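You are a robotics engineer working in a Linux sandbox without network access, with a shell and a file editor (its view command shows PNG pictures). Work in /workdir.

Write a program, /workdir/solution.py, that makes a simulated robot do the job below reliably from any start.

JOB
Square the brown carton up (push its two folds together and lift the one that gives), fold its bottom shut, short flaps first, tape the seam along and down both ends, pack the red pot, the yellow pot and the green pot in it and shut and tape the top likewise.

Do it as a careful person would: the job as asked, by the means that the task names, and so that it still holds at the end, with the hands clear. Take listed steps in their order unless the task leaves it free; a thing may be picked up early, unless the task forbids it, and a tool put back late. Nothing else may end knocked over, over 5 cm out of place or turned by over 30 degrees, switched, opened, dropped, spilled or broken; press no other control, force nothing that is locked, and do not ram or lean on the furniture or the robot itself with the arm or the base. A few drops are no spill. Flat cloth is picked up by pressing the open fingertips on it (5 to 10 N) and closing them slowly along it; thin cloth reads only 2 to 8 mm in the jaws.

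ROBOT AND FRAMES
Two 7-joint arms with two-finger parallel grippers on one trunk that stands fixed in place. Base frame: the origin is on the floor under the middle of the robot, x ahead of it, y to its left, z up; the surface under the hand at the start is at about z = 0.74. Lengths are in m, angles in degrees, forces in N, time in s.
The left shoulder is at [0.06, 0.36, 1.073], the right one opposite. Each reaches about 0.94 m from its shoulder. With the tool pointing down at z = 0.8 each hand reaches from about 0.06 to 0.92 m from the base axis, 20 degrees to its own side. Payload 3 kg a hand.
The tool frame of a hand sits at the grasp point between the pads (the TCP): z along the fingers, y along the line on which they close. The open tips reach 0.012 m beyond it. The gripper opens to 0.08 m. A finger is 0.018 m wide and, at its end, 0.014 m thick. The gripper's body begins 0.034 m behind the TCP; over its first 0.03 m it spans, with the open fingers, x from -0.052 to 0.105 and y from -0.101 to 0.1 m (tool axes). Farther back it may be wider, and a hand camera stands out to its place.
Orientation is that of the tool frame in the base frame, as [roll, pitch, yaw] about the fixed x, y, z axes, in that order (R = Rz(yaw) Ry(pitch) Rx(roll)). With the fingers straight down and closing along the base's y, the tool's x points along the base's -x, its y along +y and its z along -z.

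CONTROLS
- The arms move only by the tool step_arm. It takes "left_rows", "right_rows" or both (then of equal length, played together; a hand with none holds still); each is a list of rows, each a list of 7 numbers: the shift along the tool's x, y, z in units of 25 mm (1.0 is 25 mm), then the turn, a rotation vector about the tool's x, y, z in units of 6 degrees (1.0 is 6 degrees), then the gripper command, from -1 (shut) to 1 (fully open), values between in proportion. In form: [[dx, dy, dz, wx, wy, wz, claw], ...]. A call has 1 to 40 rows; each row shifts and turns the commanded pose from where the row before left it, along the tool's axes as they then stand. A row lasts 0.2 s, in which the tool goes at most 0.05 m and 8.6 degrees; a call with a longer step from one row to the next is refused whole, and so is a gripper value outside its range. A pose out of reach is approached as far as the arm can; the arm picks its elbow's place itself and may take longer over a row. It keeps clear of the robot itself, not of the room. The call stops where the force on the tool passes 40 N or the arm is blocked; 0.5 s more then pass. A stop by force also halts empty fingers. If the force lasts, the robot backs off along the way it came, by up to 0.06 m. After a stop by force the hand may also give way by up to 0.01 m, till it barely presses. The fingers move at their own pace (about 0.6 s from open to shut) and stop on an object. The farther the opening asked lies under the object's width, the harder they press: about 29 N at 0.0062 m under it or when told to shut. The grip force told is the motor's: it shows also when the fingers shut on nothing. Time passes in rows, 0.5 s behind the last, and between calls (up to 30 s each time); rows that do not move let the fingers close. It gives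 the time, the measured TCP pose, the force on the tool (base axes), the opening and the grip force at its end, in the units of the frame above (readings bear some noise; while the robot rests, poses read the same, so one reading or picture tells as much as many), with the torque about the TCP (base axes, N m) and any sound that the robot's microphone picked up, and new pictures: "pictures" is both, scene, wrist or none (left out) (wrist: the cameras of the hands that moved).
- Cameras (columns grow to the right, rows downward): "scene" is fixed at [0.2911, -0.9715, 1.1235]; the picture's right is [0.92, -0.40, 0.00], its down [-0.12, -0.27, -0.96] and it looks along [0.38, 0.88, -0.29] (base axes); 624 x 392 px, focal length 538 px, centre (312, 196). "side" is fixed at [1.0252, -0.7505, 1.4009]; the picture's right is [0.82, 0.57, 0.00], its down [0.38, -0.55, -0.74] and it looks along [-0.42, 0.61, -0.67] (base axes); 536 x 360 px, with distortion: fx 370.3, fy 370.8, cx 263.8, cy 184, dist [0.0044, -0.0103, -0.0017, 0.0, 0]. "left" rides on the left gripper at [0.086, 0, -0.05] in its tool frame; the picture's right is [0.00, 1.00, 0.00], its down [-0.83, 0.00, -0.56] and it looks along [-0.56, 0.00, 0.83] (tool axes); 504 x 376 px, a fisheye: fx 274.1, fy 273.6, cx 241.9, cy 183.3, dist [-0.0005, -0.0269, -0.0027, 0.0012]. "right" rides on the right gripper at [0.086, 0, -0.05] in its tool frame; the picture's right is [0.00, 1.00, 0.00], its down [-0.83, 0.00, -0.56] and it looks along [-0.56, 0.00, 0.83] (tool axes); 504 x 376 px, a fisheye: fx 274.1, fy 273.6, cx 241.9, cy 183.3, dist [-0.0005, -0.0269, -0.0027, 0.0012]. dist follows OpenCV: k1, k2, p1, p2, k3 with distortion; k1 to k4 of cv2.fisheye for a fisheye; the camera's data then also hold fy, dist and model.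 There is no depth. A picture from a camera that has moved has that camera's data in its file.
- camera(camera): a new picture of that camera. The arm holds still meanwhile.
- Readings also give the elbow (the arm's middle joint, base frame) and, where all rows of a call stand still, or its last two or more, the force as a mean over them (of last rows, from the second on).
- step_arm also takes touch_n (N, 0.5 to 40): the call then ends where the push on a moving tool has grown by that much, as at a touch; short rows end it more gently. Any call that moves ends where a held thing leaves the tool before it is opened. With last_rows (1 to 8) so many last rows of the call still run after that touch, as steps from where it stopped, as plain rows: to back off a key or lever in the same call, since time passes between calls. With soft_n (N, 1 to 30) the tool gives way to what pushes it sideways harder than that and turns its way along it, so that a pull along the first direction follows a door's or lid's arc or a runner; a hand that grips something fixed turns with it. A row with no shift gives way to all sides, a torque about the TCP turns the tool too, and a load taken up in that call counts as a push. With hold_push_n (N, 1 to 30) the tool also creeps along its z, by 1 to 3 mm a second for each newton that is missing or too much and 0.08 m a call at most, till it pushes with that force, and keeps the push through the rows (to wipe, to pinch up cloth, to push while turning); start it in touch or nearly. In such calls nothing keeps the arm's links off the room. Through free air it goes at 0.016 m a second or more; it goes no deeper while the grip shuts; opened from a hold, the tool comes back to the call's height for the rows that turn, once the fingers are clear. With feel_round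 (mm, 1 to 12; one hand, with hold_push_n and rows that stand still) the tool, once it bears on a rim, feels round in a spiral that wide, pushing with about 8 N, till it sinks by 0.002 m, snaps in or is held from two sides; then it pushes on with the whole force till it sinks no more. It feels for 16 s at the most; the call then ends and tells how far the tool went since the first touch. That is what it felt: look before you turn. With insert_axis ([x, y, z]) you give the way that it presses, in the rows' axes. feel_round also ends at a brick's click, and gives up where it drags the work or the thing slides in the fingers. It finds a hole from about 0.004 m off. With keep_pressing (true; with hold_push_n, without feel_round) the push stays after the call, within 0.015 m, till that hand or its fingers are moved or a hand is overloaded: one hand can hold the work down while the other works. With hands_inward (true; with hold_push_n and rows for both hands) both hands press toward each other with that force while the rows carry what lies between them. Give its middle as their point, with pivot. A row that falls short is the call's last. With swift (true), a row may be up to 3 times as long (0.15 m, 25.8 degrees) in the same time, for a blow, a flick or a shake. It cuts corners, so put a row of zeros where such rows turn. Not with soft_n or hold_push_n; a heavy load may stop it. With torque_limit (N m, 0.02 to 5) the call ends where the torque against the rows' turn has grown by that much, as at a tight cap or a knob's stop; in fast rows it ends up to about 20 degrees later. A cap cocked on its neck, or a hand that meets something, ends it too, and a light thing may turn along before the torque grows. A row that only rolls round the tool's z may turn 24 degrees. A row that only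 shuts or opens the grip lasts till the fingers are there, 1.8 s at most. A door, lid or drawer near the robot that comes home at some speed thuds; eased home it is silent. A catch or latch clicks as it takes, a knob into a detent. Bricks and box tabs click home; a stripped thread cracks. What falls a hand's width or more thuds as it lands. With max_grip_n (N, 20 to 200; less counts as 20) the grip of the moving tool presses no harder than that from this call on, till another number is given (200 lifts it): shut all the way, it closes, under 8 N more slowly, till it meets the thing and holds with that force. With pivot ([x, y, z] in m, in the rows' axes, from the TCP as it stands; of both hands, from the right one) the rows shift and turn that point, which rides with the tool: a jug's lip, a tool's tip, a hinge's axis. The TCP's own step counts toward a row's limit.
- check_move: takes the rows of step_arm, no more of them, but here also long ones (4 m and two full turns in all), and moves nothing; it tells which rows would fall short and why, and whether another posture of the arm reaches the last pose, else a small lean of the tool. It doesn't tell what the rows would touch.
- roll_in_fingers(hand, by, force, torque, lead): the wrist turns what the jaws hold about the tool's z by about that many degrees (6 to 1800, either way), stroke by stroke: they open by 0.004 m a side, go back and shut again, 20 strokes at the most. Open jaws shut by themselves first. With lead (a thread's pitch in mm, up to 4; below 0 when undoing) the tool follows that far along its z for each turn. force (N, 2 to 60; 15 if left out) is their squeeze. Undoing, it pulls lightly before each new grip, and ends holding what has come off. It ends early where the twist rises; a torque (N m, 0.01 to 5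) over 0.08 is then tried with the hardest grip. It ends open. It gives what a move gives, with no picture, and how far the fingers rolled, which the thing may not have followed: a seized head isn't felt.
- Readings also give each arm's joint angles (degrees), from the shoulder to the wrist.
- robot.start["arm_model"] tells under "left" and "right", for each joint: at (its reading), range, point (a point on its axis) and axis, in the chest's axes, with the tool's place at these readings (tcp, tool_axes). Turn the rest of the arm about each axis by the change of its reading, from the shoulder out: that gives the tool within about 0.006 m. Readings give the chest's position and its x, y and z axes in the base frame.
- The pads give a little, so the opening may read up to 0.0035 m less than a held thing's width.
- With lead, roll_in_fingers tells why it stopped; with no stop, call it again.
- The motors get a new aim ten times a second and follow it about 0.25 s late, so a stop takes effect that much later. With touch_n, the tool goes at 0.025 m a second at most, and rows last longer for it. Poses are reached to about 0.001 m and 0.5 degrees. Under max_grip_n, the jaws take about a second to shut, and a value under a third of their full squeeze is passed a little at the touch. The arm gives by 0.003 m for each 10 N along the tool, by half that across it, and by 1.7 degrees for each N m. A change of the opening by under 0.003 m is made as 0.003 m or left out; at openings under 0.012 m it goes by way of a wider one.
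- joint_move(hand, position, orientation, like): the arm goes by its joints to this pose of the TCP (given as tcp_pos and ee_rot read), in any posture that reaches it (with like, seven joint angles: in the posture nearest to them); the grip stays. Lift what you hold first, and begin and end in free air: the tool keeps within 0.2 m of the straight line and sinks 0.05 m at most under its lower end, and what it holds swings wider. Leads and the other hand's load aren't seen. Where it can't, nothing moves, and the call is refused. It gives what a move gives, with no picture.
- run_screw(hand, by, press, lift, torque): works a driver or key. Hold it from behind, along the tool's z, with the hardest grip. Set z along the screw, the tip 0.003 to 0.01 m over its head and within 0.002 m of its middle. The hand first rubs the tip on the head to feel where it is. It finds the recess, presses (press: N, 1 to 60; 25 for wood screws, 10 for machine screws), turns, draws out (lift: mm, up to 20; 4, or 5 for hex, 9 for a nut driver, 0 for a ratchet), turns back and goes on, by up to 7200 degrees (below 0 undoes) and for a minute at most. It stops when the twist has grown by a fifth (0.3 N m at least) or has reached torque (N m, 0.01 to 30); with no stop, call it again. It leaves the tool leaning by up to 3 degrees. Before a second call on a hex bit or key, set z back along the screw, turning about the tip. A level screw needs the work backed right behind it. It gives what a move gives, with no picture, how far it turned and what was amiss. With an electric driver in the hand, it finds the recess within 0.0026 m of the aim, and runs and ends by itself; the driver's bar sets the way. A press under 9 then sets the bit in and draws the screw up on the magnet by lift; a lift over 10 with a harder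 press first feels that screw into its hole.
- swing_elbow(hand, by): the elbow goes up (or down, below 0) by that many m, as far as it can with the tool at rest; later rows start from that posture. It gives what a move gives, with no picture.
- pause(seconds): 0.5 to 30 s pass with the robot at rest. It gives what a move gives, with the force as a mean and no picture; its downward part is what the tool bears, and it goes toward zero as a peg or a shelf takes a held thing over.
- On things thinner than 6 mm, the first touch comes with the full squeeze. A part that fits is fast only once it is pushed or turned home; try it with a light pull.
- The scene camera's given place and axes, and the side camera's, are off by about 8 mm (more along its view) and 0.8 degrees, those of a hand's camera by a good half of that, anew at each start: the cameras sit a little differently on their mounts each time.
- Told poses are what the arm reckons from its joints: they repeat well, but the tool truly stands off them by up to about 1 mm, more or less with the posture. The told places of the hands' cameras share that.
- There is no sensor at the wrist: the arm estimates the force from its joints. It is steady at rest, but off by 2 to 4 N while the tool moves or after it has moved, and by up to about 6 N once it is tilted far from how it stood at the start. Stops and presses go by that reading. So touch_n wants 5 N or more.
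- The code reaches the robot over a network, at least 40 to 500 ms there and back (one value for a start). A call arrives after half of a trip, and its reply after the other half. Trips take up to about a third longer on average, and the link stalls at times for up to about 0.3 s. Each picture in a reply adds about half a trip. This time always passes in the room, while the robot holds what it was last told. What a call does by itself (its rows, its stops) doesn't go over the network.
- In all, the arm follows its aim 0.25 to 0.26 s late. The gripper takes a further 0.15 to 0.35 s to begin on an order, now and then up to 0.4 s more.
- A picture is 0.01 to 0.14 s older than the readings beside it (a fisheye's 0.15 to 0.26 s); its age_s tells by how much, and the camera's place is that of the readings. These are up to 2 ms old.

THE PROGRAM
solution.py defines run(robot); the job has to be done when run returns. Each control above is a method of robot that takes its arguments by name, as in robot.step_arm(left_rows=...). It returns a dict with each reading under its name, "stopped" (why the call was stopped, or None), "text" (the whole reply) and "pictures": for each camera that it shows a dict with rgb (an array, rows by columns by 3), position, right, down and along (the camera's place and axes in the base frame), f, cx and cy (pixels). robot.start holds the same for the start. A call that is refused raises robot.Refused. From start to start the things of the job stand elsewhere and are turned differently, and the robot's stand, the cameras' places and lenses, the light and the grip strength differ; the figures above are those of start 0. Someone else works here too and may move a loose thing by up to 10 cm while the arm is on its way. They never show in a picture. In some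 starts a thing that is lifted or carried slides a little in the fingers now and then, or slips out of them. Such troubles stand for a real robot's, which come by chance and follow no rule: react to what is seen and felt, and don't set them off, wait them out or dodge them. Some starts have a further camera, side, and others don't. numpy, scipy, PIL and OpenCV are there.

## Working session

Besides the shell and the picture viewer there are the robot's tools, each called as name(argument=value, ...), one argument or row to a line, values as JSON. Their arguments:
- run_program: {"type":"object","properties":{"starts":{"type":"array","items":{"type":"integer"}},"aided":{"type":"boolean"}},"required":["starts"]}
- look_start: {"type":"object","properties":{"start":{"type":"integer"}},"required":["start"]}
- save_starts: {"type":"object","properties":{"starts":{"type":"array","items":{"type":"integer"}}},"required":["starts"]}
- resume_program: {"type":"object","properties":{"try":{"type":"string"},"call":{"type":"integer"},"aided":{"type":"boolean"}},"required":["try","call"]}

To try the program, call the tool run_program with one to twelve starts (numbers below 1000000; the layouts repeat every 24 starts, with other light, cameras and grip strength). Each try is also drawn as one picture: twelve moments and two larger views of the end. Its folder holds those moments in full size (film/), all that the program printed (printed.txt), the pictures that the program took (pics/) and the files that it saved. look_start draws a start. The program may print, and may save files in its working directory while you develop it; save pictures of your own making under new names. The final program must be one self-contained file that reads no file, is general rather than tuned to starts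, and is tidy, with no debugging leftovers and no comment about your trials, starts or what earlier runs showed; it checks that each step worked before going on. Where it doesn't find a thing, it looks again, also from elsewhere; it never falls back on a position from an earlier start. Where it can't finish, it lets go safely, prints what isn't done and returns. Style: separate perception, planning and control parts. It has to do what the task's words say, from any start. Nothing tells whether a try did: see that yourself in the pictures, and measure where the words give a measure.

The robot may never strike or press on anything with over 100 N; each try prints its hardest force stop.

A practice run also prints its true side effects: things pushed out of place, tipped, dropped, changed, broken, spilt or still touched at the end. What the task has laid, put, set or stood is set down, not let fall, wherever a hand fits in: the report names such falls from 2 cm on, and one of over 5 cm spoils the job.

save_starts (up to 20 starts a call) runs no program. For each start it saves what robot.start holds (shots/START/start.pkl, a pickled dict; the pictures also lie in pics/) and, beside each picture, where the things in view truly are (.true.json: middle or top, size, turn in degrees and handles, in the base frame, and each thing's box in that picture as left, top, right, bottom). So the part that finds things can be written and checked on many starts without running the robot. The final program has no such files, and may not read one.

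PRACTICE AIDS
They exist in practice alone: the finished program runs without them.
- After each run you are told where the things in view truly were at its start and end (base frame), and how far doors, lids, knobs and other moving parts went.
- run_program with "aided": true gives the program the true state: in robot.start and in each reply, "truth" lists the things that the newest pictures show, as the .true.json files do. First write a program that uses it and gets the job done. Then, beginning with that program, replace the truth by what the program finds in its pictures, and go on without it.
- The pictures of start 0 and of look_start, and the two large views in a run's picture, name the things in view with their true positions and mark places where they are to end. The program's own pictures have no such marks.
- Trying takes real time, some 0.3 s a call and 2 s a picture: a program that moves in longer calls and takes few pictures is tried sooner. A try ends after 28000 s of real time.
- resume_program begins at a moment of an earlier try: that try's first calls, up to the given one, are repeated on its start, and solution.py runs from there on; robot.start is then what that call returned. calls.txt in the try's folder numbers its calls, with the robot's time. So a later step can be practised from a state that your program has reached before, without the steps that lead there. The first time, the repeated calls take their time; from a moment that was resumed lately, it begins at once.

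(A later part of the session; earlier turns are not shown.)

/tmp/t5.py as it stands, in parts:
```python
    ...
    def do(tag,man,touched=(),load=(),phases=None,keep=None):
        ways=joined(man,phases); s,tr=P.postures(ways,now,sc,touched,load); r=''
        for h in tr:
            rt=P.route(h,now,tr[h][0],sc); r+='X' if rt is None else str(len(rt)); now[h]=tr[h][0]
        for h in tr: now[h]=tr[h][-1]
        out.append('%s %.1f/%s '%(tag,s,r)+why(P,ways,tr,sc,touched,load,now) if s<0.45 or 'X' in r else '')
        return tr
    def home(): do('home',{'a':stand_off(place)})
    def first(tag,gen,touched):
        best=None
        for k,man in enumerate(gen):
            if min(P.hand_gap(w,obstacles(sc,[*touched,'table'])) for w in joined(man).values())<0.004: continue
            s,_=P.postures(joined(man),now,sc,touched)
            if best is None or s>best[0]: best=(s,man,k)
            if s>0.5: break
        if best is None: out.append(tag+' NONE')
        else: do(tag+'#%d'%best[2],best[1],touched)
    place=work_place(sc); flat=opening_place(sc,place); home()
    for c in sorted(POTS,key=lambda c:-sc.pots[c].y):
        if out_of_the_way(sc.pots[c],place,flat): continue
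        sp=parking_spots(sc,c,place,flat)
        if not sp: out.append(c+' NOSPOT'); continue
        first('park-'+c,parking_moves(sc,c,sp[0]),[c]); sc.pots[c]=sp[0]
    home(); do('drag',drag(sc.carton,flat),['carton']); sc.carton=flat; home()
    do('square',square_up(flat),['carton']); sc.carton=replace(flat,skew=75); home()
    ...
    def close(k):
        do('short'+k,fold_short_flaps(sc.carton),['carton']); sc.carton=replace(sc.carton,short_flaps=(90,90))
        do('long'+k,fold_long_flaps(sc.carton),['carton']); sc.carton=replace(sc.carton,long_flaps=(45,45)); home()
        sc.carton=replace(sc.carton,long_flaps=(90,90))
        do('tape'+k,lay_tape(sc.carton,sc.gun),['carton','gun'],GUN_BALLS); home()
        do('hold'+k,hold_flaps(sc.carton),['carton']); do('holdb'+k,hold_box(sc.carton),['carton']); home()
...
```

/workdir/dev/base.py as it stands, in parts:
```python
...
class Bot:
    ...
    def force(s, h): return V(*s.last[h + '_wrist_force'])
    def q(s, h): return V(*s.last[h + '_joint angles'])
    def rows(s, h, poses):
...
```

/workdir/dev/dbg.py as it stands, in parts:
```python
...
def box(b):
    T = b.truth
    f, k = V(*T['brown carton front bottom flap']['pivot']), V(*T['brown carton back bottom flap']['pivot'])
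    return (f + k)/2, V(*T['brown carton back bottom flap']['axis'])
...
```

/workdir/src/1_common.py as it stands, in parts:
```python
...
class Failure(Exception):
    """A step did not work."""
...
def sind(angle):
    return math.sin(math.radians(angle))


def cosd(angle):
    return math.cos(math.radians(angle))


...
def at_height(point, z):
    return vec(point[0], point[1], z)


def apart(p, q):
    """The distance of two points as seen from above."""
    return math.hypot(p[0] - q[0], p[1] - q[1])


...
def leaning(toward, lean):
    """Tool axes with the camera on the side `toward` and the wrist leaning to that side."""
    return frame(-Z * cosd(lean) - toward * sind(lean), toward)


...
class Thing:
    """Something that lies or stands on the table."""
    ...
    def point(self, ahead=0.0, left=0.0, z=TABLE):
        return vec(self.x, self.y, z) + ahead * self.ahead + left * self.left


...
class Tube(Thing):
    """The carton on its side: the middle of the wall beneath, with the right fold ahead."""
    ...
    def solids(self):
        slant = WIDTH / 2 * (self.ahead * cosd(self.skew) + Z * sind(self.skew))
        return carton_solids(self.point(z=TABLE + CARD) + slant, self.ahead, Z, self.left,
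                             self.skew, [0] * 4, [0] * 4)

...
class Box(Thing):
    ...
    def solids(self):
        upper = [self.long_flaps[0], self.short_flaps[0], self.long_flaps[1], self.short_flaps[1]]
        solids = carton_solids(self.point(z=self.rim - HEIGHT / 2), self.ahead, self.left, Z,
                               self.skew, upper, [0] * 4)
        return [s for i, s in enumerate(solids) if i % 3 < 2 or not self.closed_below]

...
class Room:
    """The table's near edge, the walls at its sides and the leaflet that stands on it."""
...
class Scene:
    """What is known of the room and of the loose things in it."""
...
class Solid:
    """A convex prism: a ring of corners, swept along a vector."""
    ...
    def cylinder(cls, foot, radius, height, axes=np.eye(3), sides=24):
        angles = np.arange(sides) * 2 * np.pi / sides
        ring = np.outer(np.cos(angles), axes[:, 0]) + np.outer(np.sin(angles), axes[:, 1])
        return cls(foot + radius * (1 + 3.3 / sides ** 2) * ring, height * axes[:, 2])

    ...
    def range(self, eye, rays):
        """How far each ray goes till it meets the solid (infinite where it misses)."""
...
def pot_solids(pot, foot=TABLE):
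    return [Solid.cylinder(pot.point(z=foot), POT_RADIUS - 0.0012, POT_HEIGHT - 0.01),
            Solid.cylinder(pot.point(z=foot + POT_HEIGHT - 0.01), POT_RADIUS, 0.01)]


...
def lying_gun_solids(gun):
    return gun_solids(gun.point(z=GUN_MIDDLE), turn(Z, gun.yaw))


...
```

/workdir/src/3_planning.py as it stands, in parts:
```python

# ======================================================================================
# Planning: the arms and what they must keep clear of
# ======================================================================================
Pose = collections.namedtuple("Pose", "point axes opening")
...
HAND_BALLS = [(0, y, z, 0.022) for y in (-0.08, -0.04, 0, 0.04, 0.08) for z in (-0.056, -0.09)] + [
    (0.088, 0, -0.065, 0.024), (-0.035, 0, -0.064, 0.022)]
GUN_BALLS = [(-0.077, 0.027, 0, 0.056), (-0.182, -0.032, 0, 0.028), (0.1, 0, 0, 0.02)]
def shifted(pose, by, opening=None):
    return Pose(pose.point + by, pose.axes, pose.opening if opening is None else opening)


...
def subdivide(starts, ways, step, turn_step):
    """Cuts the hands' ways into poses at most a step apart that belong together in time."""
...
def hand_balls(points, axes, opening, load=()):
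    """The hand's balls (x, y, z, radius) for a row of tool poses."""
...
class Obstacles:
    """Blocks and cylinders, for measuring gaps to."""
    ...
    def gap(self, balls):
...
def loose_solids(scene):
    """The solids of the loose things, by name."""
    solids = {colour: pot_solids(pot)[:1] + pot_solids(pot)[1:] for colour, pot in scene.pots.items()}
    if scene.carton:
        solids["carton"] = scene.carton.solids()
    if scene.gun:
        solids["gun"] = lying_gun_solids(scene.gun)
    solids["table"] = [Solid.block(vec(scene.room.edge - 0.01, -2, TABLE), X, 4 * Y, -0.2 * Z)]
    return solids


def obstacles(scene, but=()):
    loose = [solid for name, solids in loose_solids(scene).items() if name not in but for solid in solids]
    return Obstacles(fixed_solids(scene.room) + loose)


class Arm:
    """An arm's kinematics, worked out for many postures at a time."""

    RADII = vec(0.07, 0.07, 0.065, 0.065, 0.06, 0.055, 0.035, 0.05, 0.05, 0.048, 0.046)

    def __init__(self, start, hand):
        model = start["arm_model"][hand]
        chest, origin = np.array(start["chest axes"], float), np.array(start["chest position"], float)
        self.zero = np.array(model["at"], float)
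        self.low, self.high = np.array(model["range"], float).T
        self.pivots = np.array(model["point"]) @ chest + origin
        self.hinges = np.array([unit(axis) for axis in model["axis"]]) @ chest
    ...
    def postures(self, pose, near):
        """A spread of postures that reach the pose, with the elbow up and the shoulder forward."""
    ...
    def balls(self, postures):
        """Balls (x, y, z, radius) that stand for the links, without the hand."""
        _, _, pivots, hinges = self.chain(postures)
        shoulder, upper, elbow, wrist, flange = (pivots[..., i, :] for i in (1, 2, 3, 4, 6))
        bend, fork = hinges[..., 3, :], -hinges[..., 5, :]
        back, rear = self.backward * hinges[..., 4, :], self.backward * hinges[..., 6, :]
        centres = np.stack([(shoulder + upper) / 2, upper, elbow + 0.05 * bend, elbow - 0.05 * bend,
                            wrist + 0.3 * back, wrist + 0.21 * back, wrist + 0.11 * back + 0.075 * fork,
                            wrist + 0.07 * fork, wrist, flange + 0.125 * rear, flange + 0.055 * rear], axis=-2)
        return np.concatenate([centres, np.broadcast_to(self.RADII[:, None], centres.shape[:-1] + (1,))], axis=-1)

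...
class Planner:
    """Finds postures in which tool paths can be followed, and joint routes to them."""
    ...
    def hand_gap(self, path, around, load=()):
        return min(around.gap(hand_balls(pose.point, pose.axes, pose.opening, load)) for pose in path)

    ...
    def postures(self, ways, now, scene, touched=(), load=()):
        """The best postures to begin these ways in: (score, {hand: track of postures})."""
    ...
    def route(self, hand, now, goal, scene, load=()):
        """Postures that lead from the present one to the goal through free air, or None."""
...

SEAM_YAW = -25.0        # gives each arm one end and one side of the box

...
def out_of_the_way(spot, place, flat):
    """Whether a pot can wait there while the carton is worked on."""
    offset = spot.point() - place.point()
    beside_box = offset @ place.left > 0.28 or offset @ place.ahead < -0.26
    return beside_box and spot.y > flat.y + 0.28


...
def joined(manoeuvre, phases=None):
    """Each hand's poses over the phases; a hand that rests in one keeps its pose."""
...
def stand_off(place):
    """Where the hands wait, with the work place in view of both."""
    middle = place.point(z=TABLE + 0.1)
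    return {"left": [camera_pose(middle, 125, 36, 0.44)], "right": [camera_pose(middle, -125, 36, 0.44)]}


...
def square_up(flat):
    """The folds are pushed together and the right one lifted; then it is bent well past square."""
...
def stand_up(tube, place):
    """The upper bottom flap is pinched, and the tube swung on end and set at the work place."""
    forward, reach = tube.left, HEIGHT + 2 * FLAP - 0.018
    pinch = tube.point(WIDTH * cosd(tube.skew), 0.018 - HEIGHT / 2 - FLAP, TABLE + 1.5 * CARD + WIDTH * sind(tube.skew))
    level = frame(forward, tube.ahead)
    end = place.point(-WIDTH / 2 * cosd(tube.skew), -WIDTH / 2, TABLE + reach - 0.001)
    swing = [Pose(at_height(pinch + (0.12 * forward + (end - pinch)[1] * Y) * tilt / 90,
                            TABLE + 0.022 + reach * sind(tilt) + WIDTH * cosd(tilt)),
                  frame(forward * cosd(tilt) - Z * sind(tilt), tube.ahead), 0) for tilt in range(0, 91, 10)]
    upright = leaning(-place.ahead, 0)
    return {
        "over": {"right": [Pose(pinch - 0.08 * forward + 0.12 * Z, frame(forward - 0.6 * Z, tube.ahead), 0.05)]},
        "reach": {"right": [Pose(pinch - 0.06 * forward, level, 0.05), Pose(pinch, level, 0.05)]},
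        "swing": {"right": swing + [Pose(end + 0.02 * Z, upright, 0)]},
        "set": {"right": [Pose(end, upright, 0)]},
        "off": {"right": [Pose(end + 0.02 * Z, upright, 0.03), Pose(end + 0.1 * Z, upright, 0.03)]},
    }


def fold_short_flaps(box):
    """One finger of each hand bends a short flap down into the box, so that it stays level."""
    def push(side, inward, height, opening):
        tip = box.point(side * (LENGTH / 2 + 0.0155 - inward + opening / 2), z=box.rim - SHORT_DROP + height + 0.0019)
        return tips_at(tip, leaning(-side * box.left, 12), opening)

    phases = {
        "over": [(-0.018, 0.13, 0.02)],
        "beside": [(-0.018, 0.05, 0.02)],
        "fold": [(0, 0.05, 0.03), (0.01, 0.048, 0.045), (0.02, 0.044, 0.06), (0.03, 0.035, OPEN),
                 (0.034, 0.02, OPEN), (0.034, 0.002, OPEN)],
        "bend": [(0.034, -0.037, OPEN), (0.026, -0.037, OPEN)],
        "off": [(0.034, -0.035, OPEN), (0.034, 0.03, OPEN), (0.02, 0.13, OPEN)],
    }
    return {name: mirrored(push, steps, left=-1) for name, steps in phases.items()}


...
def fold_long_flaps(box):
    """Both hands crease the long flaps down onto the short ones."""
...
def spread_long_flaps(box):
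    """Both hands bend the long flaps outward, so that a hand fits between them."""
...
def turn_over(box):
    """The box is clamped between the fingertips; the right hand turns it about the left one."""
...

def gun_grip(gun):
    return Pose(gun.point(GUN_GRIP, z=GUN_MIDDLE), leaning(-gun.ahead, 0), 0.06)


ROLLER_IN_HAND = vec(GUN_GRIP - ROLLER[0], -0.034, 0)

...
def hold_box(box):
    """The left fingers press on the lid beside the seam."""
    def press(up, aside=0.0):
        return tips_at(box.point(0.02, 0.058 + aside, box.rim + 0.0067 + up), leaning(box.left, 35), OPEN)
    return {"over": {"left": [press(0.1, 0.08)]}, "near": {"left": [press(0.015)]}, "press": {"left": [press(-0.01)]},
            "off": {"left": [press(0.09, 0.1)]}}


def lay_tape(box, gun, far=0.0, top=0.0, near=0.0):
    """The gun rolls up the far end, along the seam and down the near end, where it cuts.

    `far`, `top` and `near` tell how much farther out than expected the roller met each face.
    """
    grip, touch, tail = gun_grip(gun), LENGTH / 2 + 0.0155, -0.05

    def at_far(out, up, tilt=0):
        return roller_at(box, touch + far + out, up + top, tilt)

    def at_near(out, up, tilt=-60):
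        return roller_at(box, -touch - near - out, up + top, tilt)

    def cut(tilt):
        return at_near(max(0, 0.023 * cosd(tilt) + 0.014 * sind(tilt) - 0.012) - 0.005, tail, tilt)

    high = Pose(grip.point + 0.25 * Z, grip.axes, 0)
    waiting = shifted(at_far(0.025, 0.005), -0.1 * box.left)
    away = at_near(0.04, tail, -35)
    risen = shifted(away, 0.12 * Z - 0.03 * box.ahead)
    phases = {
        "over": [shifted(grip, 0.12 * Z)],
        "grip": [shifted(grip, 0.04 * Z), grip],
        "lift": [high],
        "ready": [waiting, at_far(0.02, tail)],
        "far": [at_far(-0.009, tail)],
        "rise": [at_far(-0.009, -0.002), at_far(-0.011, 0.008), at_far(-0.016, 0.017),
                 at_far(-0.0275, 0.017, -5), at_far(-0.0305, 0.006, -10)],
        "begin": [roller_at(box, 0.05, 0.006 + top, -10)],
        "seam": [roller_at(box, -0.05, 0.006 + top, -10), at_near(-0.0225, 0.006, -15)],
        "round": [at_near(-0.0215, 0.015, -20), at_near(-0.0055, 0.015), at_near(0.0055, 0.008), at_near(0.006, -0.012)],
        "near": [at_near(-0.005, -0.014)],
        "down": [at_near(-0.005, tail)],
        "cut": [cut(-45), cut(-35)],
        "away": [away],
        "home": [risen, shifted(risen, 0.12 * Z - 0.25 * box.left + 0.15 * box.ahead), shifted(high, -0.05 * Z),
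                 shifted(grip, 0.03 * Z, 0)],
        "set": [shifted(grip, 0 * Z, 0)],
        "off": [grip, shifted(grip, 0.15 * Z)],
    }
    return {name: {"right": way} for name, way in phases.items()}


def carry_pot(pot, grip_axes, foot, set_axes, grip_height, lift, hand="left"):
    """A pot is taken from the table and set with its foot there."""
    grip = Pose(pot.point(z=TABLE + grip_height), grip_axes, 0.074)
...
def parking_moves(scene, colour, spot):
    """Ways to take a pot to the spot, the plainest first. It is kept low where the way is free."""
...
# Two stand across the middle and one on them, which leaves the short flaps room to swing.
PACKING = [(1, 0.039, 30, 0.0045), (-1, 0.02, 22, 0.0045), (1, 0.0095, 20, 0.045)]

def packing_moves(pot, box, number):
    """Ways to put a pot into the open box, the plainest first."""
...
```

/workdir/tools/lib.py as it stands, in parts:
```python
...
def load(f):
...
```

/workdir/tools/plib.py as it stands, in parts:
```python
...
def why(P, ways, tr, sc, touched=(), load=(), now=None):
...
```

```bash
cd /workdir; python3 - <<'E'
s=open('src/3_planning.py').read()
s=s.replace("(0.088, 0, -0.065, 0.024), (-0.035, 0, -0.064, 0.022)]","(0.088, 0, -0.065, 0.024), (-0.035, 0, -0.064, 0.022), (0, 0, -0.155, 0.046)]")
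s=s.replace(", flange + 0.125 * rear, flange + 0.055 * rear], axis",", flange + 0.125 * rear], axis").replace("0.05, 0.05, 0.048, 0.046)","0.05, 0.05, 0.048)")
open('src/3_planning.py','w').write(s)
E
cat > /tmp/t6.py <<'E'
exec(open('/workdir/tools/plib.py').read())
st=pickle.load(open(f'/workdir/data/survey6.pkl','rb'))['start']; P=Planner(st)
for mx in eval(sys.argv[1]):
  for my in eval(sys.argv[2]):
    for psi in eval(sys.argv[3]):
        edge=mx-0.11 if mx>0.6 else 0.33; left=my+0.48
        sc=Scene(Room(edge,left,left-1.33,Thing(mx+0.27,my-0.1,0)),None,Thing(edge+0.13,my-0.45,10),{})
        place=Box(mx,my,psi); now={h:vec(*st[h+'_joint angles']) for h in HANDS}
        sc.carton=place
        s,tr=P.postures(stand_off(place),now,sc); now={h:tr[h][-1] for h in HANDS}; o=['home %.1f'%s]
        def do(tag,man,box,touched=('carton',),load=()):
            sc.carton=box; s,tr=P.postures(joined(man),now,sc,touched,load); o.append('%s %s'%(tag,'%4.1f'%max(s,-9.9) if s<0.6 else '  . '))
        for b in (place,replace(place,closed_below=True)):
            do('sh',fold_short_flaps(b),b); b=replace(b,short_flaps=(90,90),long_flaps=(-53,-53) if b.closed_below else (0,0)); do('lo',fold_long_flaps(b),b); b=replace(b,long_flaps=(90,90))
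            do('ta',lay_tape(b,sc.gun),b,('carton','gun'),GUN_BALLS); do('hb',hold_box(b),b)
            if not b.closed_below: do('fl',turn_over(b),b)
        b=replace(place,closed_below=True); do('sp',spread_long_flaps(b),b); b=replace(b,long_flaps=(-53,-53))
        for i in range(2):
            m=next(packing_moves(Thing(0.6,my+0.33),b,i)); do('pk',{k:m[k] for k in ('carry','lower','set')},b)
        print(mx,my,psi,*o,flush=True)
E
(python3 /tmp/t6.py "[0.69]" "[-0.13,-0.07,0]" "[5,-5,-15,-25]" > /tmp/a.txt & python3 /tmp/t6.py "[0.58,0.63]" "[-0.15,-0.07]" "[-5,-15,-25]" > /tmp/b.txt; wait); cat /tmp/a.txt /tmp/b.txt
```

```text
0.69 -0.13 5 home 1.0 sh -9.9 lo   .  ta -9.9 hb   .  fl   .  sh -9.9 lo   .  ta -9.9 hb   .  sp   .  pk -9.9 pk  0.1
0.69 -0.13 -5 home 1.0 sh -9.9 lo   .  ta -9.9 hb   .  fl   .  sh  0.2 lo   .  ta -9.9 hb   .  sp   .  pk -9.9 pk  0.2
0.69 -0.13 -15 home 1.0 sh  0.3 lo   .  ta -9.9 hb   .  fl   .  sh   .  lo   .  ta -9.9 hb   .  sp   .  pk -9.9 pk  0.3
0.69 -0.13 -25 home 1.0 sh   .  lo -9.9 ta -9.9 hb -9.9 fl -9.9 sh   .  lo   .  ta -9.9 hb  0.1 sp  0.5 pk -9.9 pk  0.4
0.69 -0.07 5 home 1.0 sh -9.9 lo   .  ta -9.9 hb   .  fl   .  sh -9.9 lo   .  ta -9.9 hb   .  sp   .  pk -9.9 pk  0.2
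0.69 -0.07 -5 home 1.0 sh -9.9 lo   .  ta -9.9 hb   .  fl   .  sh -9.9 lo   .  ta -9.9 hb   .  sp   .  pk -0.0 pk  0.4
0.69 -0.07 -15 home 1.0 sh -9.9 lo   .  ta -9.9 hb   .  fl   .  sh  0.4 lo   .  ta -9.9 hb   .  sp   .  pk -0.1 pk  0.5
0.69 -0.07 -25 home 1.0 sh   .  lo   .  ta -0.0 hb  0.4 fl -8.1 sh   .  lo   .  ta  0.4 hb   .  sp   .  pk -0.1 pk   . 
0.69 0 5 home 1.0 sh -9.9 lo   .  ta -9.9 hb   .  fl   .  sh -9.9 lo   .  ta -9.9 hb   .  sp   .  pk  0.4 pk  0.4
0.69 0 -5 home 1.0 sh -9.9 lo   .  ta -9.9 hb   .  fl   .  sh -9.9 lo   .  ta -9.9 hb   .  sp   .  pk  0.2 pk  0.5
0.69 0 -15 home 1.0 sh -9.9 lo   .  ta -9.2 hb   .  fl   .  sh -9.9 lo   .  ta -2.3 hb   .  sp   .  pk  0.1 pk   . 
0.69 0 -25 home 1.0 sh -9.9 lo   .  ta  0.3 hb   .  fl -1.1 sh  0.5 lo   .  ta  0.3 hb   .  sp   .  pk -0.1 pk   . 
0.58 -0.15 -5 home 1.0 sh   .  lo   .  ta -9.9 hb   .  fl -0.0 sh   .  lo   .  ta -9.9 hb   .  sp   .  pk  0.3 pk  0.3
0.58 -0.15 -15 home 1.0 sh   .  lo   .  ta -1.2 hb   .  fl   .  sh   .  lo   .  ta -9.9 hb   .  sp   .  pk  0.2 pk  0.5
0.58 -0.15 -25 home 1.0 sh   .  lo   .  ta -0.0 hb   .  fl   .  sh   .  lo  0.5 ta -9.9 hb   .  sp   .  pk -0.0 pk  0.6
0.58 -0.07 -5 home 1.0 sh   .  lo   .  ta  0.2 hb   .  fl -0.0 sh   .  lo   .  ta  0.1 hb   .  sp   .  pk  0.4 pk  0.5
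0.58 -0.07 -15 home 1.0 sh   .  lo   .  ta  0.2 hb   .  fl   .  sh   .  lo   .  ta  0.0 hb   .  sp   .  pk  0.3 pk   . 
0.58 -0.07 -25 home 1.0 sh   .  lo   .  ta -2.7 hb   .  fl   .  sh   .  lo   .  ta -9.8 hb   .  sp   .  pk  0.1 pk   . 
0.63 -0.15 -5 home 1.0 sh   .  lo   .  ta -8.5 hb   .  fl   .  sh   .  lo   .  ta -3.7 hb   .  sp   .  pk -9.9 pk  0.3
0.63 -0.15 -15 home 1.0 sh   .  lo   .  ta  0.3 hb   .  fl   .  sh   .  lo   .  ta  0.1 hb   .  sp   .  pk -0.0 pk  0.4
0.63 -0.15 -25 home 1.0 sh   .  lo   .  ta  0.4 hb   .  fl   .  sh   .  lo   .  ta  0.1 hb   .  sp   .  pk -0.1 pk  0.5
0.63 -0.07 -5 home 1.0 sh   .  lo   .  ta  0.5 hb   .  fl   .  sh   .  lo   .  ta  0.5 hb   .  sp   .  pk  0.4 pk  0.5
0.63 -0.07 -15 home 1.0 sh   .  lo   .  ta  0.5 hb   .  fl   .  sh   .  lo   .  ta  0.4 hb   .  sp   .  pk  0.2 pk  0.6
0.63 -0.07 -25 home 1.0 sh   .  lo   .  ta  0.2 hb   .  fl   .  sh   .  lo   .  ta  0.2 hb   .  sp   .  pk  0.1 pk   . 
```

```bash
cd /workdir; cat > /tmp/t7.py <<'E'
exec(open('/workdir/tools/plib.py').read())
st=pickle.load(open(f'/workdir/data/survey6.pkl','rb'))['start']; P=Planner(st)
def setup(mx,my,psi,gx=0.13):
    global sc,now,place
    edge=mx-0.10 if mx>0.6 else 0.33; left=my+0.48
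    sc=Scene(Room(edge,left,left-1.33,Thing(mx+0.27,my-0.1,0)),None,Thing(edge+gx+(0.08 if mx<=0.6 else 0),my-0.45,10),{})
    place=Box(mx,my,psi); now={h:vec(*st[h+'_joint angles']) for h in HANDS}; sc.carton=place
    s,tr=P.postures(stand_off(place),now,sc); now={h:tr[h][-1] for h in HANDS}
def do(man,box,touched=('carton',),load=(),phases=None,show=False):
    sc.carton=box; w=joined(man,phases); s,tr=P.postures(w,now,sc,touched,load)
    if show:
        for h,t in tr.items(): print(h,t[::max(1,len(t)//14)].round(0))
    return '%.1f %s'%(max(s,-9.9),why(P,w,tr,sc,touched,load,now) if s<0.5 and tr else '')
if __name__=='__main__' and len(sys.argv)<2:
  for a in [(0.68,-0.07,-15),(0.68,-0.07,-25),(0.63,-0.13,-25),(0.58,-0.1,-20)]:
    setup(*a); b=replace(place,short_flaps=(90,90),long_flaps=(90,90)); m=lay_tape(b,sc.gun); K=list(m); print(a)
    print(' all',do(m,b,('carton','gun'),GUN_BALLS,show=a[2]==-15)); print(' core',do(m,b,('carton','gun'),GUN_BALLS,K[3:12])); print(' to cut',do(m,b,('carton','gun'),GUN_BALLS,K[:12]))
E
python3 /tmp/t7.py
```

```text
(0.68, -0.07, -15)
right [[-60.  80.  83.  80. -79.  85.   9.]
 [-60.  81.  82.  80. -80.  84.   9.]
 [-43.  74.  90.  50. -61. 107.  17.]
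 [-34.  81.  87.  38. -16.  96.  68.]
 [-40.  92.  92.  78.  -4.  37.  92.]
 [-40.  88.  93.  86.  -4.  29.  96.]
 [-55.  89.  92. 123.  -8.   7.  91.]
 [-58.  83.  86. 151. -23. -20.  74.]
 [-51.  87.  68. 155. -38. -33.  53.]
 [-55.  83.  83. 158. -20. -29.  75.]
 [-82.  80. 108. 161. -12.  -7.  87.]
 [-98.  92. 113. 139. -12.  43.  83.]
 [-75.  76. 100.  93. -37.  92.  41.]
 [-59.  74.  81.  79. -72.  85.   8.]
 [-57.  85.  71.  78. -81.  73.   9.]]
 all -9.9 [r j6 m0@44, r miss0.023@15, r mob0.003@13 /89]
 core 1.0 
 to cut -9.9 [r j6 m0@44, r miss0.023@15, r mob0.003@13 /52]
(0.68, -0.07, -25)
 all 0.3 [r mob0.027@15 /90]
 core 0.7 
 to cut 0.3 [r mob0.027@15 /52]
(0.63, -0.13, -25)
 all 0.4 [r j4 m10@62 /90]
 core 0.6 
 to cut 0.5 
(0.58, -0.1, -20)
 all 0.1 [r j4 m5@62 /89]
 core 0.3 [r j4 m8@26 /30]
 to cut 0.3 [r j4 m8@48 /52]
```

```bash
cd /workdir; python3 - <<'E'
s=open('src/3_planning.py').read()
s=s.replace("PACKING = [(1, 0.039, 30, 0.0045), (-1, 0.02, 22, 0.0045), (1, 0.0095, 20, 0.045)]","PACKING = [(-1, 0.039, 30, 0.0045), (1, 0.02, 22, 0.0045), (-1, 0.0095, 20, 0.045)]")
a=s.index("def gun_grip"); b=s.index("ROLLER_IN_HAND =")
s=s[:a]+'''def handle_gun(gun):
    """The right hand comes down on the gun's handle; "set" is the same with the gun in it."""
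    grip = Pose(gun.point(GUN_GRIP, z=GUN_MIDDLE), leaning(-gun.ahead, 0), 0.06)
    phases = {"over": [shifted(grip, 0.12 * Z)], "grip": [shifted(grip, 0.04 * Z), grip],
              "lift": [shifted(grip, 0.2 * Z, 0)], "lower": [shifted(grip, 0.015 * Z, 0)],
              "set": [shifted(grip, 0 * Z, 0)], "off": [shifted(grip, 0.12 * Z)]}
    return {name: {"right": way} for name, way in phases.items()}


'''+s[b:]
s=s.replace("def lay_tape(box, gun, far","def lay_tape(box, far").replace("    grip, touch, tail = gun_grip(gun), LENGTH / 2 + 0.0155, -0.05","    touch, tail = LENGTH / 2 + 0.0155, -0.05")
a=s.index("    high = Pose(grip.point + 0.25"); b=s.index('        "far": [')
s=s[:a]+'''    phases = {
        "over": [shifted(at_far(0.025, 0.04), -0.06 * box.left)],
        "ready": [at_far(0.02, 0.01), at_far(0.015, tail)],
'''+s[b:]
a=s.index('        "away": [away],'); b=s.index("    }\n    return {name: {\"right\": way} for name, way in phases.items()}\n\n\ndef carry_pot")
s=s[:a]+'''        "off": [at_near(0.035, tail, -35), at_near(0.035, 0.07, -25)],
'''+s[b:]
open('src/3_planning.py','w').write(s)
s=open('/tmp/t6.py').read()
s=s.replace("lay_tape(b,sc.gun)","lay_tape(b)").replace("mx-0.11 if","mx-0.10 if").replace("do('sp',spread_long_flaps(b),b); ","").replace("; do('lo',fold_long_flaps(b),b)","").replace("; do('hb',hold_box(b),b)","; b.closed_below or do('hb',hold_box(b),b)").replace("'home %.1f'%s","")
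open('/tmp/t6.py','w').write(s)
E
(python3 /tmp/t6.py "[0.68]" "[-0.14,-0.1,-0.06,-0.02]" "[-10,-15,-20,-25]" > /tmp/a.txt & python3 /tmp/t6.py "[0.58,0.63]" "[-0.15,-0.1,-0.05]" "[-8,-15,-22]" > /tmp/b.txt; wait); cat /tmp/a.txt /tmp/b.txt
```

```text
0.68 -0.14 -10 sh  0.4 ta   .  hb   .  fl   .  sh   .  ta   .  pk  0.0 pk -9.9
0.68 -0.14 -15 sh   .  ta   .  hb   .  fl   .  sh   .  ta   .  pk  0.1 pk -9.9
0.68 -0.14 -20 sh   .  ta   .  hb   .  fl  0.6 sh   .  ta   .  pk  0.2 pk -9.9
0.68 -0.14 -25 sh   .  ta   .  hb -9.9 fl -9.9 sh   .  ta   .  pk  0.3 pk -9.9
0.68 -0.1 -10 sh -9.9 ta   .  hb   .  fl   .  sh   .  ta   .  pk  0.2 pk -0.0
0.68 -0.1 -15 sh  0.5 ta   .  hb   .  fl   .  sh   .  ta   .  pk  0.2 pk  0.2
0.68 -0.1 -20 sh   .  ta   .  hb   .  fl   .  sh   .  ta   .  pk  0.3 pk  0.1
0.68 -0.1 -25 sh   .  ta   .  hb  0.5 fl -6.0 sh   .  ta   .  pk  0.4 pk  0.1
0.68 -0.06 -10 sh -9.9 ta   .  hb   .  fl   .  sh  0.2 ta   .  pk  0.3 pk  0.4
0.68 -0.06 -15 sh -9.9 ta   .  hb   .  fl   .  sh   .  ta   .  pk  0.4 pk  0.3
0.68 -0.06 -20 sh  0.5 ta   .  hb   .  fl   .  sh   .  ta   .  pk  0.5 pk  0.2
0.68 -0.06 -25 sh   .  ta  0.5 hb   .  fl  0.0 sh   .  ta   .  pk  0.6 pk  0.2
0.68 -0.02 -10 sh -9.9 ta   .  hb   .  fl   .  sh -9.9 ta   .  pk  0.4 pk  0.4
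0.68 -0.02 -15 sh -9.9 ta   .  hb   .  fl   .  sh  0.1 ta   .  pk  0.5 pk  0.3
0.68 -0.02 -20 sh -9.9 ta   .  hb   .  fl   .  sh  0.6 ta   .  pk  0.6 pk  0.3
0.68 -0.02 -25 sh  0.5 ta  0.4 hb   .  fl  0.3 sh   .  ta  0.5 pk   .  pk  0.2
0.58 -0.15 -8 sh   .  ta -9.9 hb   .  fl  0.1 sh   .  ta -0.1 pk  0.2 pk  0.4
0.58 -0.15 -15 sh   .  ta -0.0 hb   .  fl   .  sh   .  ta  0.2 pk  0.3 pk  0.3
0.58 -0.15 -22 sh   .  ta  0.1 hb   .  fl   .  sh   .  ta  0.2 pk  0.4 pk  0.2
0.58 -0.1 -8 sh   .  ta  0.1 hb   .  fl  0.1 sh   .  ta  0.2 pk  0.3 pk  0.5
0.58 -0.1 -15 sh   .  ta  0.2 hb   .  fl   .  sh   .  ta  0.3 pk  0.4 pk  0.4
0.58 -0.1 -22 sh   .  ta  0.3 hb   .  fl   .  sh   .  ta  0.2 pk  0.6 pk  0.3
0.58 -0.05 -8 sh   .  ta  0.4 hb   .  fl  0.1 sh   .  ta  0.5 pk  0.5 pk  0.5
0.58 -0.05 -15 sh   .  ta  0.5 hb   .  fl   .  sh   .  ta  0.6 pk  0.6 pk  0.4
0.58 -0.05 -22 sh   .  ta  0.1 hb   .  fl   .  sh   .  ta  0.3 pk   .  pk  0.3
0.63 -0.15 -8 sh   .  ta  0.2 hb   .  fl   .  sh   .  ta  0.3 pk  0.1 pk  0.0
0.63 -0.15 -15 sh   .  ta  0.4 hb   .  fl   .  sh   .  ta  0.5 pk  0.2 pk  0.3
0.63 -0.15 -22 sh   .  ta  0.5 hb   .  fl   .  sh   .  ta  0.5 pk  0.3 pk  0.2
0.63 -0.1 -8 sh   .  ta  0.4 hb   .  fl   .  sh   .  ta  0.6 pk  0.2 pk  0.5
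0.63 -0.1 -15 sh   .  ta  0.5 hb   .  fl   .  sh   .  ta   .  pk  0.3 pk  0.4
0.63 -0.1 -22 sh   .  ta   .  hb   .  fl   .  sh   .  ta   .  pk  0.5 pk  0.3
0.63 -0.05 -8 sh   .  ta   .  hb   .  fl   .  sh   .  ta   .  pk  0.4 pk  0.6
0.63 -0.05 -15 sh   .  ta   .  hb   .  fl   .  sh   .  ta   .  pk  0.5 pk  0.5
0.63 -0.05 -22 sh   .  ta  0.4 hb   .  fl   .  sh   .  ta   .  pk   .  pk  0.4
```

```bash
cd /workdir; python3 - <<'E'
s=open('src/3_planning.py').read()
a=s.index("SEAM_YAW ="); b=s.index("# ======================================================================================\n# Planning: tool paths")
s=s[:a]+'''SEAM_YAW = -21.0        # gives each arm one end and one side of the box


def gun_side(scene):
    """The y of the gun's leftmost point."""
    return max(solid.corners[:, 1].max() for solid in lying_gun_solids(scene.gun))


def before_leaflet(room, right, left):
    """The least x of the leaflet's foot between these two y."""
    if room.leaflet is None:
        return room.edge + 0.7
    sides = np.clip([right, left], room.leaflet.y - 0.21, room.leaflet.y + 0.21) - room.leaflet.y
    return room.leaflet.x - (math.tan(math.radians(room.leaflet.yaw)) * sides).max()


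def work_place(scene):
    """Where the box is to stand: in good reach of both arms, and clear of wall, gun and leaflet."""
    room = scene.room
    y = max(min(-0.07, room.left - 0.48), gun_side(scene) + 0.31)
    return Box(max(min(0.63, before_leaflet(room, y - 0.15, y) - 0.22), room.edge + 0.1), y, SEAM_YAW)


def opening_place(scene, place):
    """Where the flat carton is to lie, with room for the right hand beside its fold."""
    y = max(place.y - 0.04, gun_side(scene) + 0.38)
    x = min(0.63, before_leaflet(scene.room, y - 0.26, y + 0.22) - 0.165)
    return Tube(max(x, scene.room.edge + 0.09), y, -90.0)


class WorkSpace:
    """The room that the hands and the carton will need, which the pots have to leave."""

    def __init__(self, flat, place):
        tube, shut = replace(flat, skew=75), replace(place, long_flaps=(90, 90))
        wrist = [(0, 0, -0.22, 0.065)]
        balls = []
        for manoeuvre in (square_up(flat), stand_up(tube, place), turn_over(shut)):
            ways = joined(manoeuvre)
            for path in subdivide({hand: way[0] for hand, way in ways.items()}, ways, 0.03, 15).values():
                balls += [hand_balls(*pose, wrist) for pose in path]
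        self.balls = np.vstack(balls)
        self.cartons = Obstacles(flat.solids() + replace(flat, skew=140).solids())
        self.place = place

    def allows(self, pot):
        offset = pot.point() - self.place.point()
        beside_box = offset @ self.place.left > 0.24 or offset @ self.place.ahead < -0.25
        return (beside_box and Obstacles(pot_solids(pot)).gap(self.balls) > 0.015
                and self.cartons.gap(np.r_[pot.point(z=TABLE + 0.02), POT_RADIUS][None]) > 0.03)


def parking_spots(scene, colour, space):
    """Free spots for a pot outside the work space, the nearest first."""
    room, pot = scene.room, scene.pots[colour]
    others = [other for name, other in scene.pots.items() if name != colour]
    spots = [Thing(x, y) for x in np.arange(max(room.edge + 0.05, 0.42), 0.78, 0.02)
             for y in np.arange(space.place.y + 0.12, room.left - 0.1, 0.02)]
    for spot in sorted(spots, key=lambda spot: apart(spot.point(), pot.point())):
        if all(apart(spot.point(), other.point()) > 0.09 for other in others) and space.allows(spot):
            yield spot


'''+s[b:]
s=s.replace("swing = [Pose(at_height(pinch + (0.12 * forward + (end - pinch)[1] * Y) * tilt / 90,\n                            TABLE + 0.022 + reach * sind(tilt) + WIDTH * cosd(tilt)),","swing = [Pose(at_height(pinch + (end - pinch) * (1 - cosd(tilt)), TABLE + 0.022 + reach * sind(tilt) + WIDTH * cosd(tilt)),")
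s=s.replace("pot_solids(pot)[:1] + pot_solids(pot)[1:]","pot_solids(pot)")
open('src/3_planning.py','w').write(s)
s=open('/tmp/t5.py').read()
s=s.replace("flat=opening_place(sc,place);","flat=opening_place(sc,place); space=WorkSpace(flat,place);").replace("out_of_the_way(sc.pots[c],place,flat)","space.allows(sc.pots[c])").replace("sp=parking_spots(sc,c,place,flat)","sp=list(itertools.islice(parking_spots(sc,c,space),1))")
s=s.replace("do('tape'+k,lay_tape(sc.carton,sc.gun),['carton','gun'],GUN_BALLS); home()","do('gun',handle_gun(sc.gun),['gun']); g=sc.gun; sc.gun=None; do('tape'+k,lay_tape(sc.carton),['carton'],GUN_BALLS); do('gunb',handle_gun(g),[],GUN_BALLS,['lift','lower','set']); sc.gun=g;  home()")
s=s.replace("P.route(h,now,tr[h][0],sc)","P.route(h,now,tr[h][0],sc,load)").replace("if s<0.45 or","if s<0.25 or").replace("if s>0.5: break","if s>0.35: break")
s=s.replace("            s,_=P.postures(joined(man),now,sc,touched)\n","            if P.hand_gap(joined(man,['over','grip','lift'])['left'],obstacles(sc,[touched[0],'table']))<0.004: continue\n            s,_=P.postures(joined(man),now,sc,touched)\n")
open('/tmp/t5.py','w').write(s)
E
(python3 /tmp/t5.py 0,1,2,3,4,5,6,7,8,9,10 > /tmp/a.txt & python3 /tmp/t5.py 11,12,14,15,16,17,18,19,20,21,23 > /tmp/b.txt; wait); cat /tmp/a.txt /tmp/b.txt
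```

```text
0 M 0.63 -0.10 flat 0.63 -0.14 8s 
1 M 0.68 -0.10 flat 0.67 -0.06 6s red NOSPOT | yellow NOSPOT | square -0.9/11 [l hand14-yellow -0.009@5 /60] | flip 0.2/11 [l hand0-red 0.002@35, l hand6-yellow 0.002@34 /41] | pack-red NONE | pack-yellow NONE
2 M 0.63 -0.07 flat 0.63 -0.11 6s pack-yellow#4 0.2/2 [l link7-carton 0.008@24 /31]
3 M 0.58 -0.07 flat 0.62 -0.11 10s pack-yellow#0 0.2/2 [l link7-carton 0.007@21, l link2-fixed 0.011@6 /28]
4 M 0.63 -0.10 flat 0.63 -0.14 10s red NOSPOT | square -1.3/11 [l hand14-red -0.013@5 /60] | pack-red NONE | pack-yellow#0 0.2/1 [l link7-carton 0.008@21, l link2-fixed 0.016@3 /28]
5 M 0.63 -0.10 flat 0.63 -0.14 10s red NOSPOT | square -0.7/11 [l hand15-red -0.007@9 /60] | pack-red NONE | pack-yellow#0 0.2/1 [l link7-carton 0.008@21, l link2-fixed 0.016@3 /28]
6 M 0.63 -0.07 flat 0.63 -0.11 9s pack-yellow#2 0.0/2 [l link7-carton 0.002@25, l link2-fixed 0.002@1 /32]
7 M 0.63 -0.07 flat 0.63 -0.11 8s 
8 M 0.63 -0.07 flat 0.63 -0.01 7s 
9 M 0.63 -0.10 flat 0.63 -0.14 10s green NOSPOT | pack-yellow#0 0.2/2 [l link7-carton 0.008@21, l link2-fixed 0.015@3 /28] | pack-green NONE
10 M 0.60 -0.10 flat 0.63 -0.13 9s pack-yellow#2 0.2/2 [l link7-carton 0.009@23 /30]
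11 M 0.63 -0.07 flat 0.63 -0.03 7s 
12 M 0.67 -0.07 flat 0.66 -0.04 8s pack-yellow#4 0.2/2 [l link7-carton 0.007@24 /31]
14 M 0.63 -0.07 flat 0.63 -0.03 6s 
15 M 0.63 -0.10 flat 0.63 -0.14 6s yellow NOSPOT | square -1.3/11 [l hand14-yellow -0.013@3 /60] | pack-yellow NONE
16 M 0.63 -0.15 flat 0.63 -0.14 11s park-green#141 -0.0/1 [l j6 m2@14, l mob0.027@3, l link8-fixed 0.012@14 /19] | yellow NOSPOT | pack-yellow NONE
17 M 0.61 -0.07 flat 0.63 -0.11 8s 
18 M 0.63 -0.07 flat 0.63 -0.07 7s red NOSPOT | pack-red NONE
19 M 0.63 -0.07 flat 0.63 -0.03 6s red NOSPOT | pack-red NONE | pack-yellow#4 0.2/1 [l link7-carton 0.008@25, l link2-fixed 0.009@3 /32]
20 M 0.63 -0.07 flat 0.63 -0.02 8s 
21 M 0.63 -0.10 flat 0.63 -0.09 7s green NOSPOT | flip 0.2/11 [l hand0-green 0.002@35 /41] | pack-yellow#0 0.2/2 [l link7-carton 0.008@22, l link4-fixed 0.014@5 /29] | pack-green NONE
23 M 0.63 -0.07 flat 0.63 -0.08 8s 
```

```bash
cd /workdir; python3 - <<'E'
s=open('src/3_planning.py').read()
a=s.index("def opening_place"); b=s.index("class WorkSpace")
s=s[:a]+'''def opening_place(scene, place):
    """Where the flat carton is to lie, with room for the right hand between its fold and the gun."""
    gun = Obstacles(lying_gun_solids(scene.gun))
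    for y in place.y - 0.05 + np.arange(0, 0.2, 0.01):
        x = min(0.63, before_leaflet(scene.room, y - 0.26, y + 0.22) - 0.165)
        flat = Tube(max(x, scene.room.edge + 0.09), y, -90.0)
        balls = np.vstack([hand_balls(*pose) for pose in joined(square_up(flat))["right"]])
        if gun.gap(balls) > 0.02 and y - 0.26 > gun_side(scene) + 0.03:
            break
    return flat


'''+s[b:]
a=s.index("def parking_spots"); b=s.index("# ======================================================================================\n# Planning: tool paths")
s=s[:a]+'''def parkings(scene, space):
    """The pots that are in the way, each with a free spot to take it to; the best pairs first."""
    def spaced(spot, others):
        return all(apart(spot.point(), other.point()) > 0.087 for other in others)

    room, pots = scene.room, scene.pots
    settled = [colour for colour, pot in pots.items() if space.allows(pot) and pot.y < room.left - 0.075
               and all(apart(pot.point(), other.point()) > 0.075 for other in pots.values() if other is not pot)]
    if len(settled) == len(pots):
        return
    grid = [Thing(x, y) for x in np.arange(max(room.edge + 0.045, 0.47), 0.83, 0.015)
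            for y in np.arange(room.left - 0.085, space.place.y + 0.12, -0.015)[::-1]]
    grid = [spot for spot in grid if space.allows(spot, margin=0.004)]
    for count, from_wall in itertools.product(range(len(settled), -1, -1), (0.17, 0.14, 0.11, 0.08)):
        for staying in itertools.combinations(settled, count):
            spots = []
            for spot in grid:
                if spot.y < room.left - from_wall and spaced(spot, spots + [pots[colour] for colour in staying]):
                    spots.append(spot)
            if len(spots) >= len(pots) - count:
                pairs = [(colour, spot) for colour in pots if colour not in staying for spot in spots[:len(pots) - count + 1]
                         if spaced(spot, [pot for name, pot in pots.items() if name != colour])
                         and apart(spot.point(), pots[colour].point()) > 0.01]
                yield from sorted(pairs, key=lambda pair: apart(pair[1].point(), pots[pair[0]].point()))
    raise Failure("there is no free place to put the pots aside")


'''+s[b:]
s=s.replace('''    def allows(self, pot):
        offset = pot.point() - self.place.point()
        beside_box = offset @ self.place.left > 0.24 or offset @ self.place.ahead < -0.25
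        return (beside_box and Obstacles(pot_solids(pot)).gap(self.balls) > 0.015
                and self.cartons.gap(np.r_[pot.point(z=TABLE + 0.02), POT_RADIUS][None]) > 0.03)''','''    def allows(self, pot, margin=0.0):
        if (pot.point() - self.place.point()) @ self.place.left < 0.235 + margin:
            return False
        body = Solid.cylinder(pot.point(), POT_RADIUS + margin, POT_HEIGHT, sides=8)
        return (Obstacles([body]).gap(self.balls) > 0.008
                and self.cartons.gap(np.r_[pot.point(z=TABLE + 0.02), POT_RADIUS + margin][None]) > 0.025)''')
s=s.replace("wrist = [(0, 0, -0.22, 0.065)]","wrist = [(0, 0, -0.215, 0.056)]")
open('src/3_planning.py','w').write(s)
s=open('/tmp/t5.py').read()
a=s.index("    for c in sorted(POTS"); b=s.index("    home(); do('drag'")
s=s[:a]+'''    for k in range(6):
        try: pr=next(parkings(sc,space),None)
        except Failure: out.append('NOSPOT'); break
        if pr is None: break
        c,sp=pr; first('park-'+c,parking_moves(sc,c,sp),[c]); sc.pots[c]=sp
    out.append('%d: '%k+' '.join('%.2f,%.2f'%(p.x-sc.room.edge,sc.room.left-p.y) for p in sc.pots.values()))
'''+s[b:]
s=s.replace("if s<0.25 or","if s<0.17 or")
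open('/tmp/t5.py','w').write(s)
E
(python3 /tmp/t5.py 0,1,2,3,4,5,6,7,8,9,10 > /tmp/a.txt & python3 /tmp/t5.py 11,12,14,15,16,17,18,19,20,21,23 > /tmp/b.txt; wait); cat /tmp/a.txt /tmp/b.txt
```

```text
0 M 0.63 -0.10 flat 0.63 -0.15 9s 3: 0.04,0.18 0.14,0.21 0.32,0.28
1 M 0.68 -0.10 flat 0.67 -0.08 9s 3: 0.20,0.09 0.05,0.18 0.12,0.13 | pack-red#9 -24.3/1 [l miss0.026@13, l mob0.000@17, l hand16-green 0.004@3, l link8-carton 0.008@27 /34] | pack-yellow#2 0.1/2 [l link7-carton 0.006@22, l link4-fixed 0.007@3 /29]
2 M 0.63 -0.07 flat 0.63 -0.12 7s 2: 0.05,0.22 0.30,0.18 0.32,0.27
3 M 0.58 -0.07 flat 0.62 -0.12 11s 3: 0.42,0.31 0.22,0.24 0.13,0.21
4 M 0.63 -0.10 flat 0.63 -0.15 11s 3: 0.04,0.18 0.14,0.21 0.32,0.28
5 M 0.63 -0.10 flat 0.63 -0.15 11s 3: 0.04,0.18 0.14,0.21 0.32,0.28
6 M 0.63 -0.07 flat 0.63 -0.09 9s 3: 0.36,0.30 0.21,0.18 0.14,0.22 | pack-yellow#0 0.1/2 [l link7-carton 0.006@22, l link2-fixed 0.010@3 /29]
7 M 0.63 -0.07 flat 0.63 -0.12 7s 3: 0.27,0.30 0.30,0.21 0.05,0.22
8 M 0.63 -0.07 flat 0.63 -0.08 9s 1: 0.30,0.27 0.05,0.22 0.31,0.40 | pack-yellow#3 0.4/X [l link7-carton 0.015@24 /31]
9 M 0.63 -0.10 flat 0.63 -0.15 14s 2: 0.32,0.28 0.17,0.20 0.35,0.19
10 M 0.60 -0.10 flat 0.63 -0.15 9s 2: 0.32,0.19 0.14,0.22 0.33,0.29
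11 M 0.63 -0.07 flat 0.63 -0.00 8s 3: 0.04,0.22 0.23,0.18 0.35,0.18
12 M 0.67 -0.07 flat 0.66 -0.12 9s 2: 0.12,0.26 0.17,0.18 0.05,0.21
14 M 0.63 -0.07 flat 0.63 -0.12 7s 2: 0.04,0.30 0.32,0.22 0.12,0.25
15 M 0.63 -0.10 flat 0.63 -0.15 9s 3: 0.04,0.18 0.32,0.28 0.14,0.21 | pack-yellow#0 0.1/2 [l link7-carton 0.006@21, l link2-fixed 0.015@1 /28]
16 M 0.63 -0.15 flat 0.63 -0.20 18s park-yellow#130 -1510.8/2 [l j1 m0@1, l miss1.512@10, l mob0.003@1, l link4-fixed 0.003@3 /21] | 3: 0.05,0.19 0.12,0.15 0.26,0.28 | stand 0.1/1 [r j4 m4@3 /31] | pack-yellow#2 0.1/2 [l link7-carton 0.006@22, l link4-fixed 0.007@3 /29]
17 M 0.61 -0.07 flat 0.63 -0.12 9s 3: 0.14,0.22 0.04,0.19 0.35,0.30
18 M 0.63 -0.07 flat 0.63 -0.10 8s 3: 0.04,0.19 0.14,0.22 0.32,0.30
19 M 0.63 -0.07 flat 0.63 -0.11 7s 3: 0.05,0.22 0.27,0.30 0.12,0.18
20 M 0.63 -0.07 flat 0.63 -0.07 8s 3: 0.12,0.19 0.20,0.24 0.27,0.19
21 M 0.63 -0.10 flat 0.63 -0.15 7s 3: 0.35,0.19 0.14,0.21 0.32,0.28
23 M 0.63 -0.07 flat 0.63 -0.12 8s 3: 0.14,0.24 0.04,0.21 0.32,0.30
```

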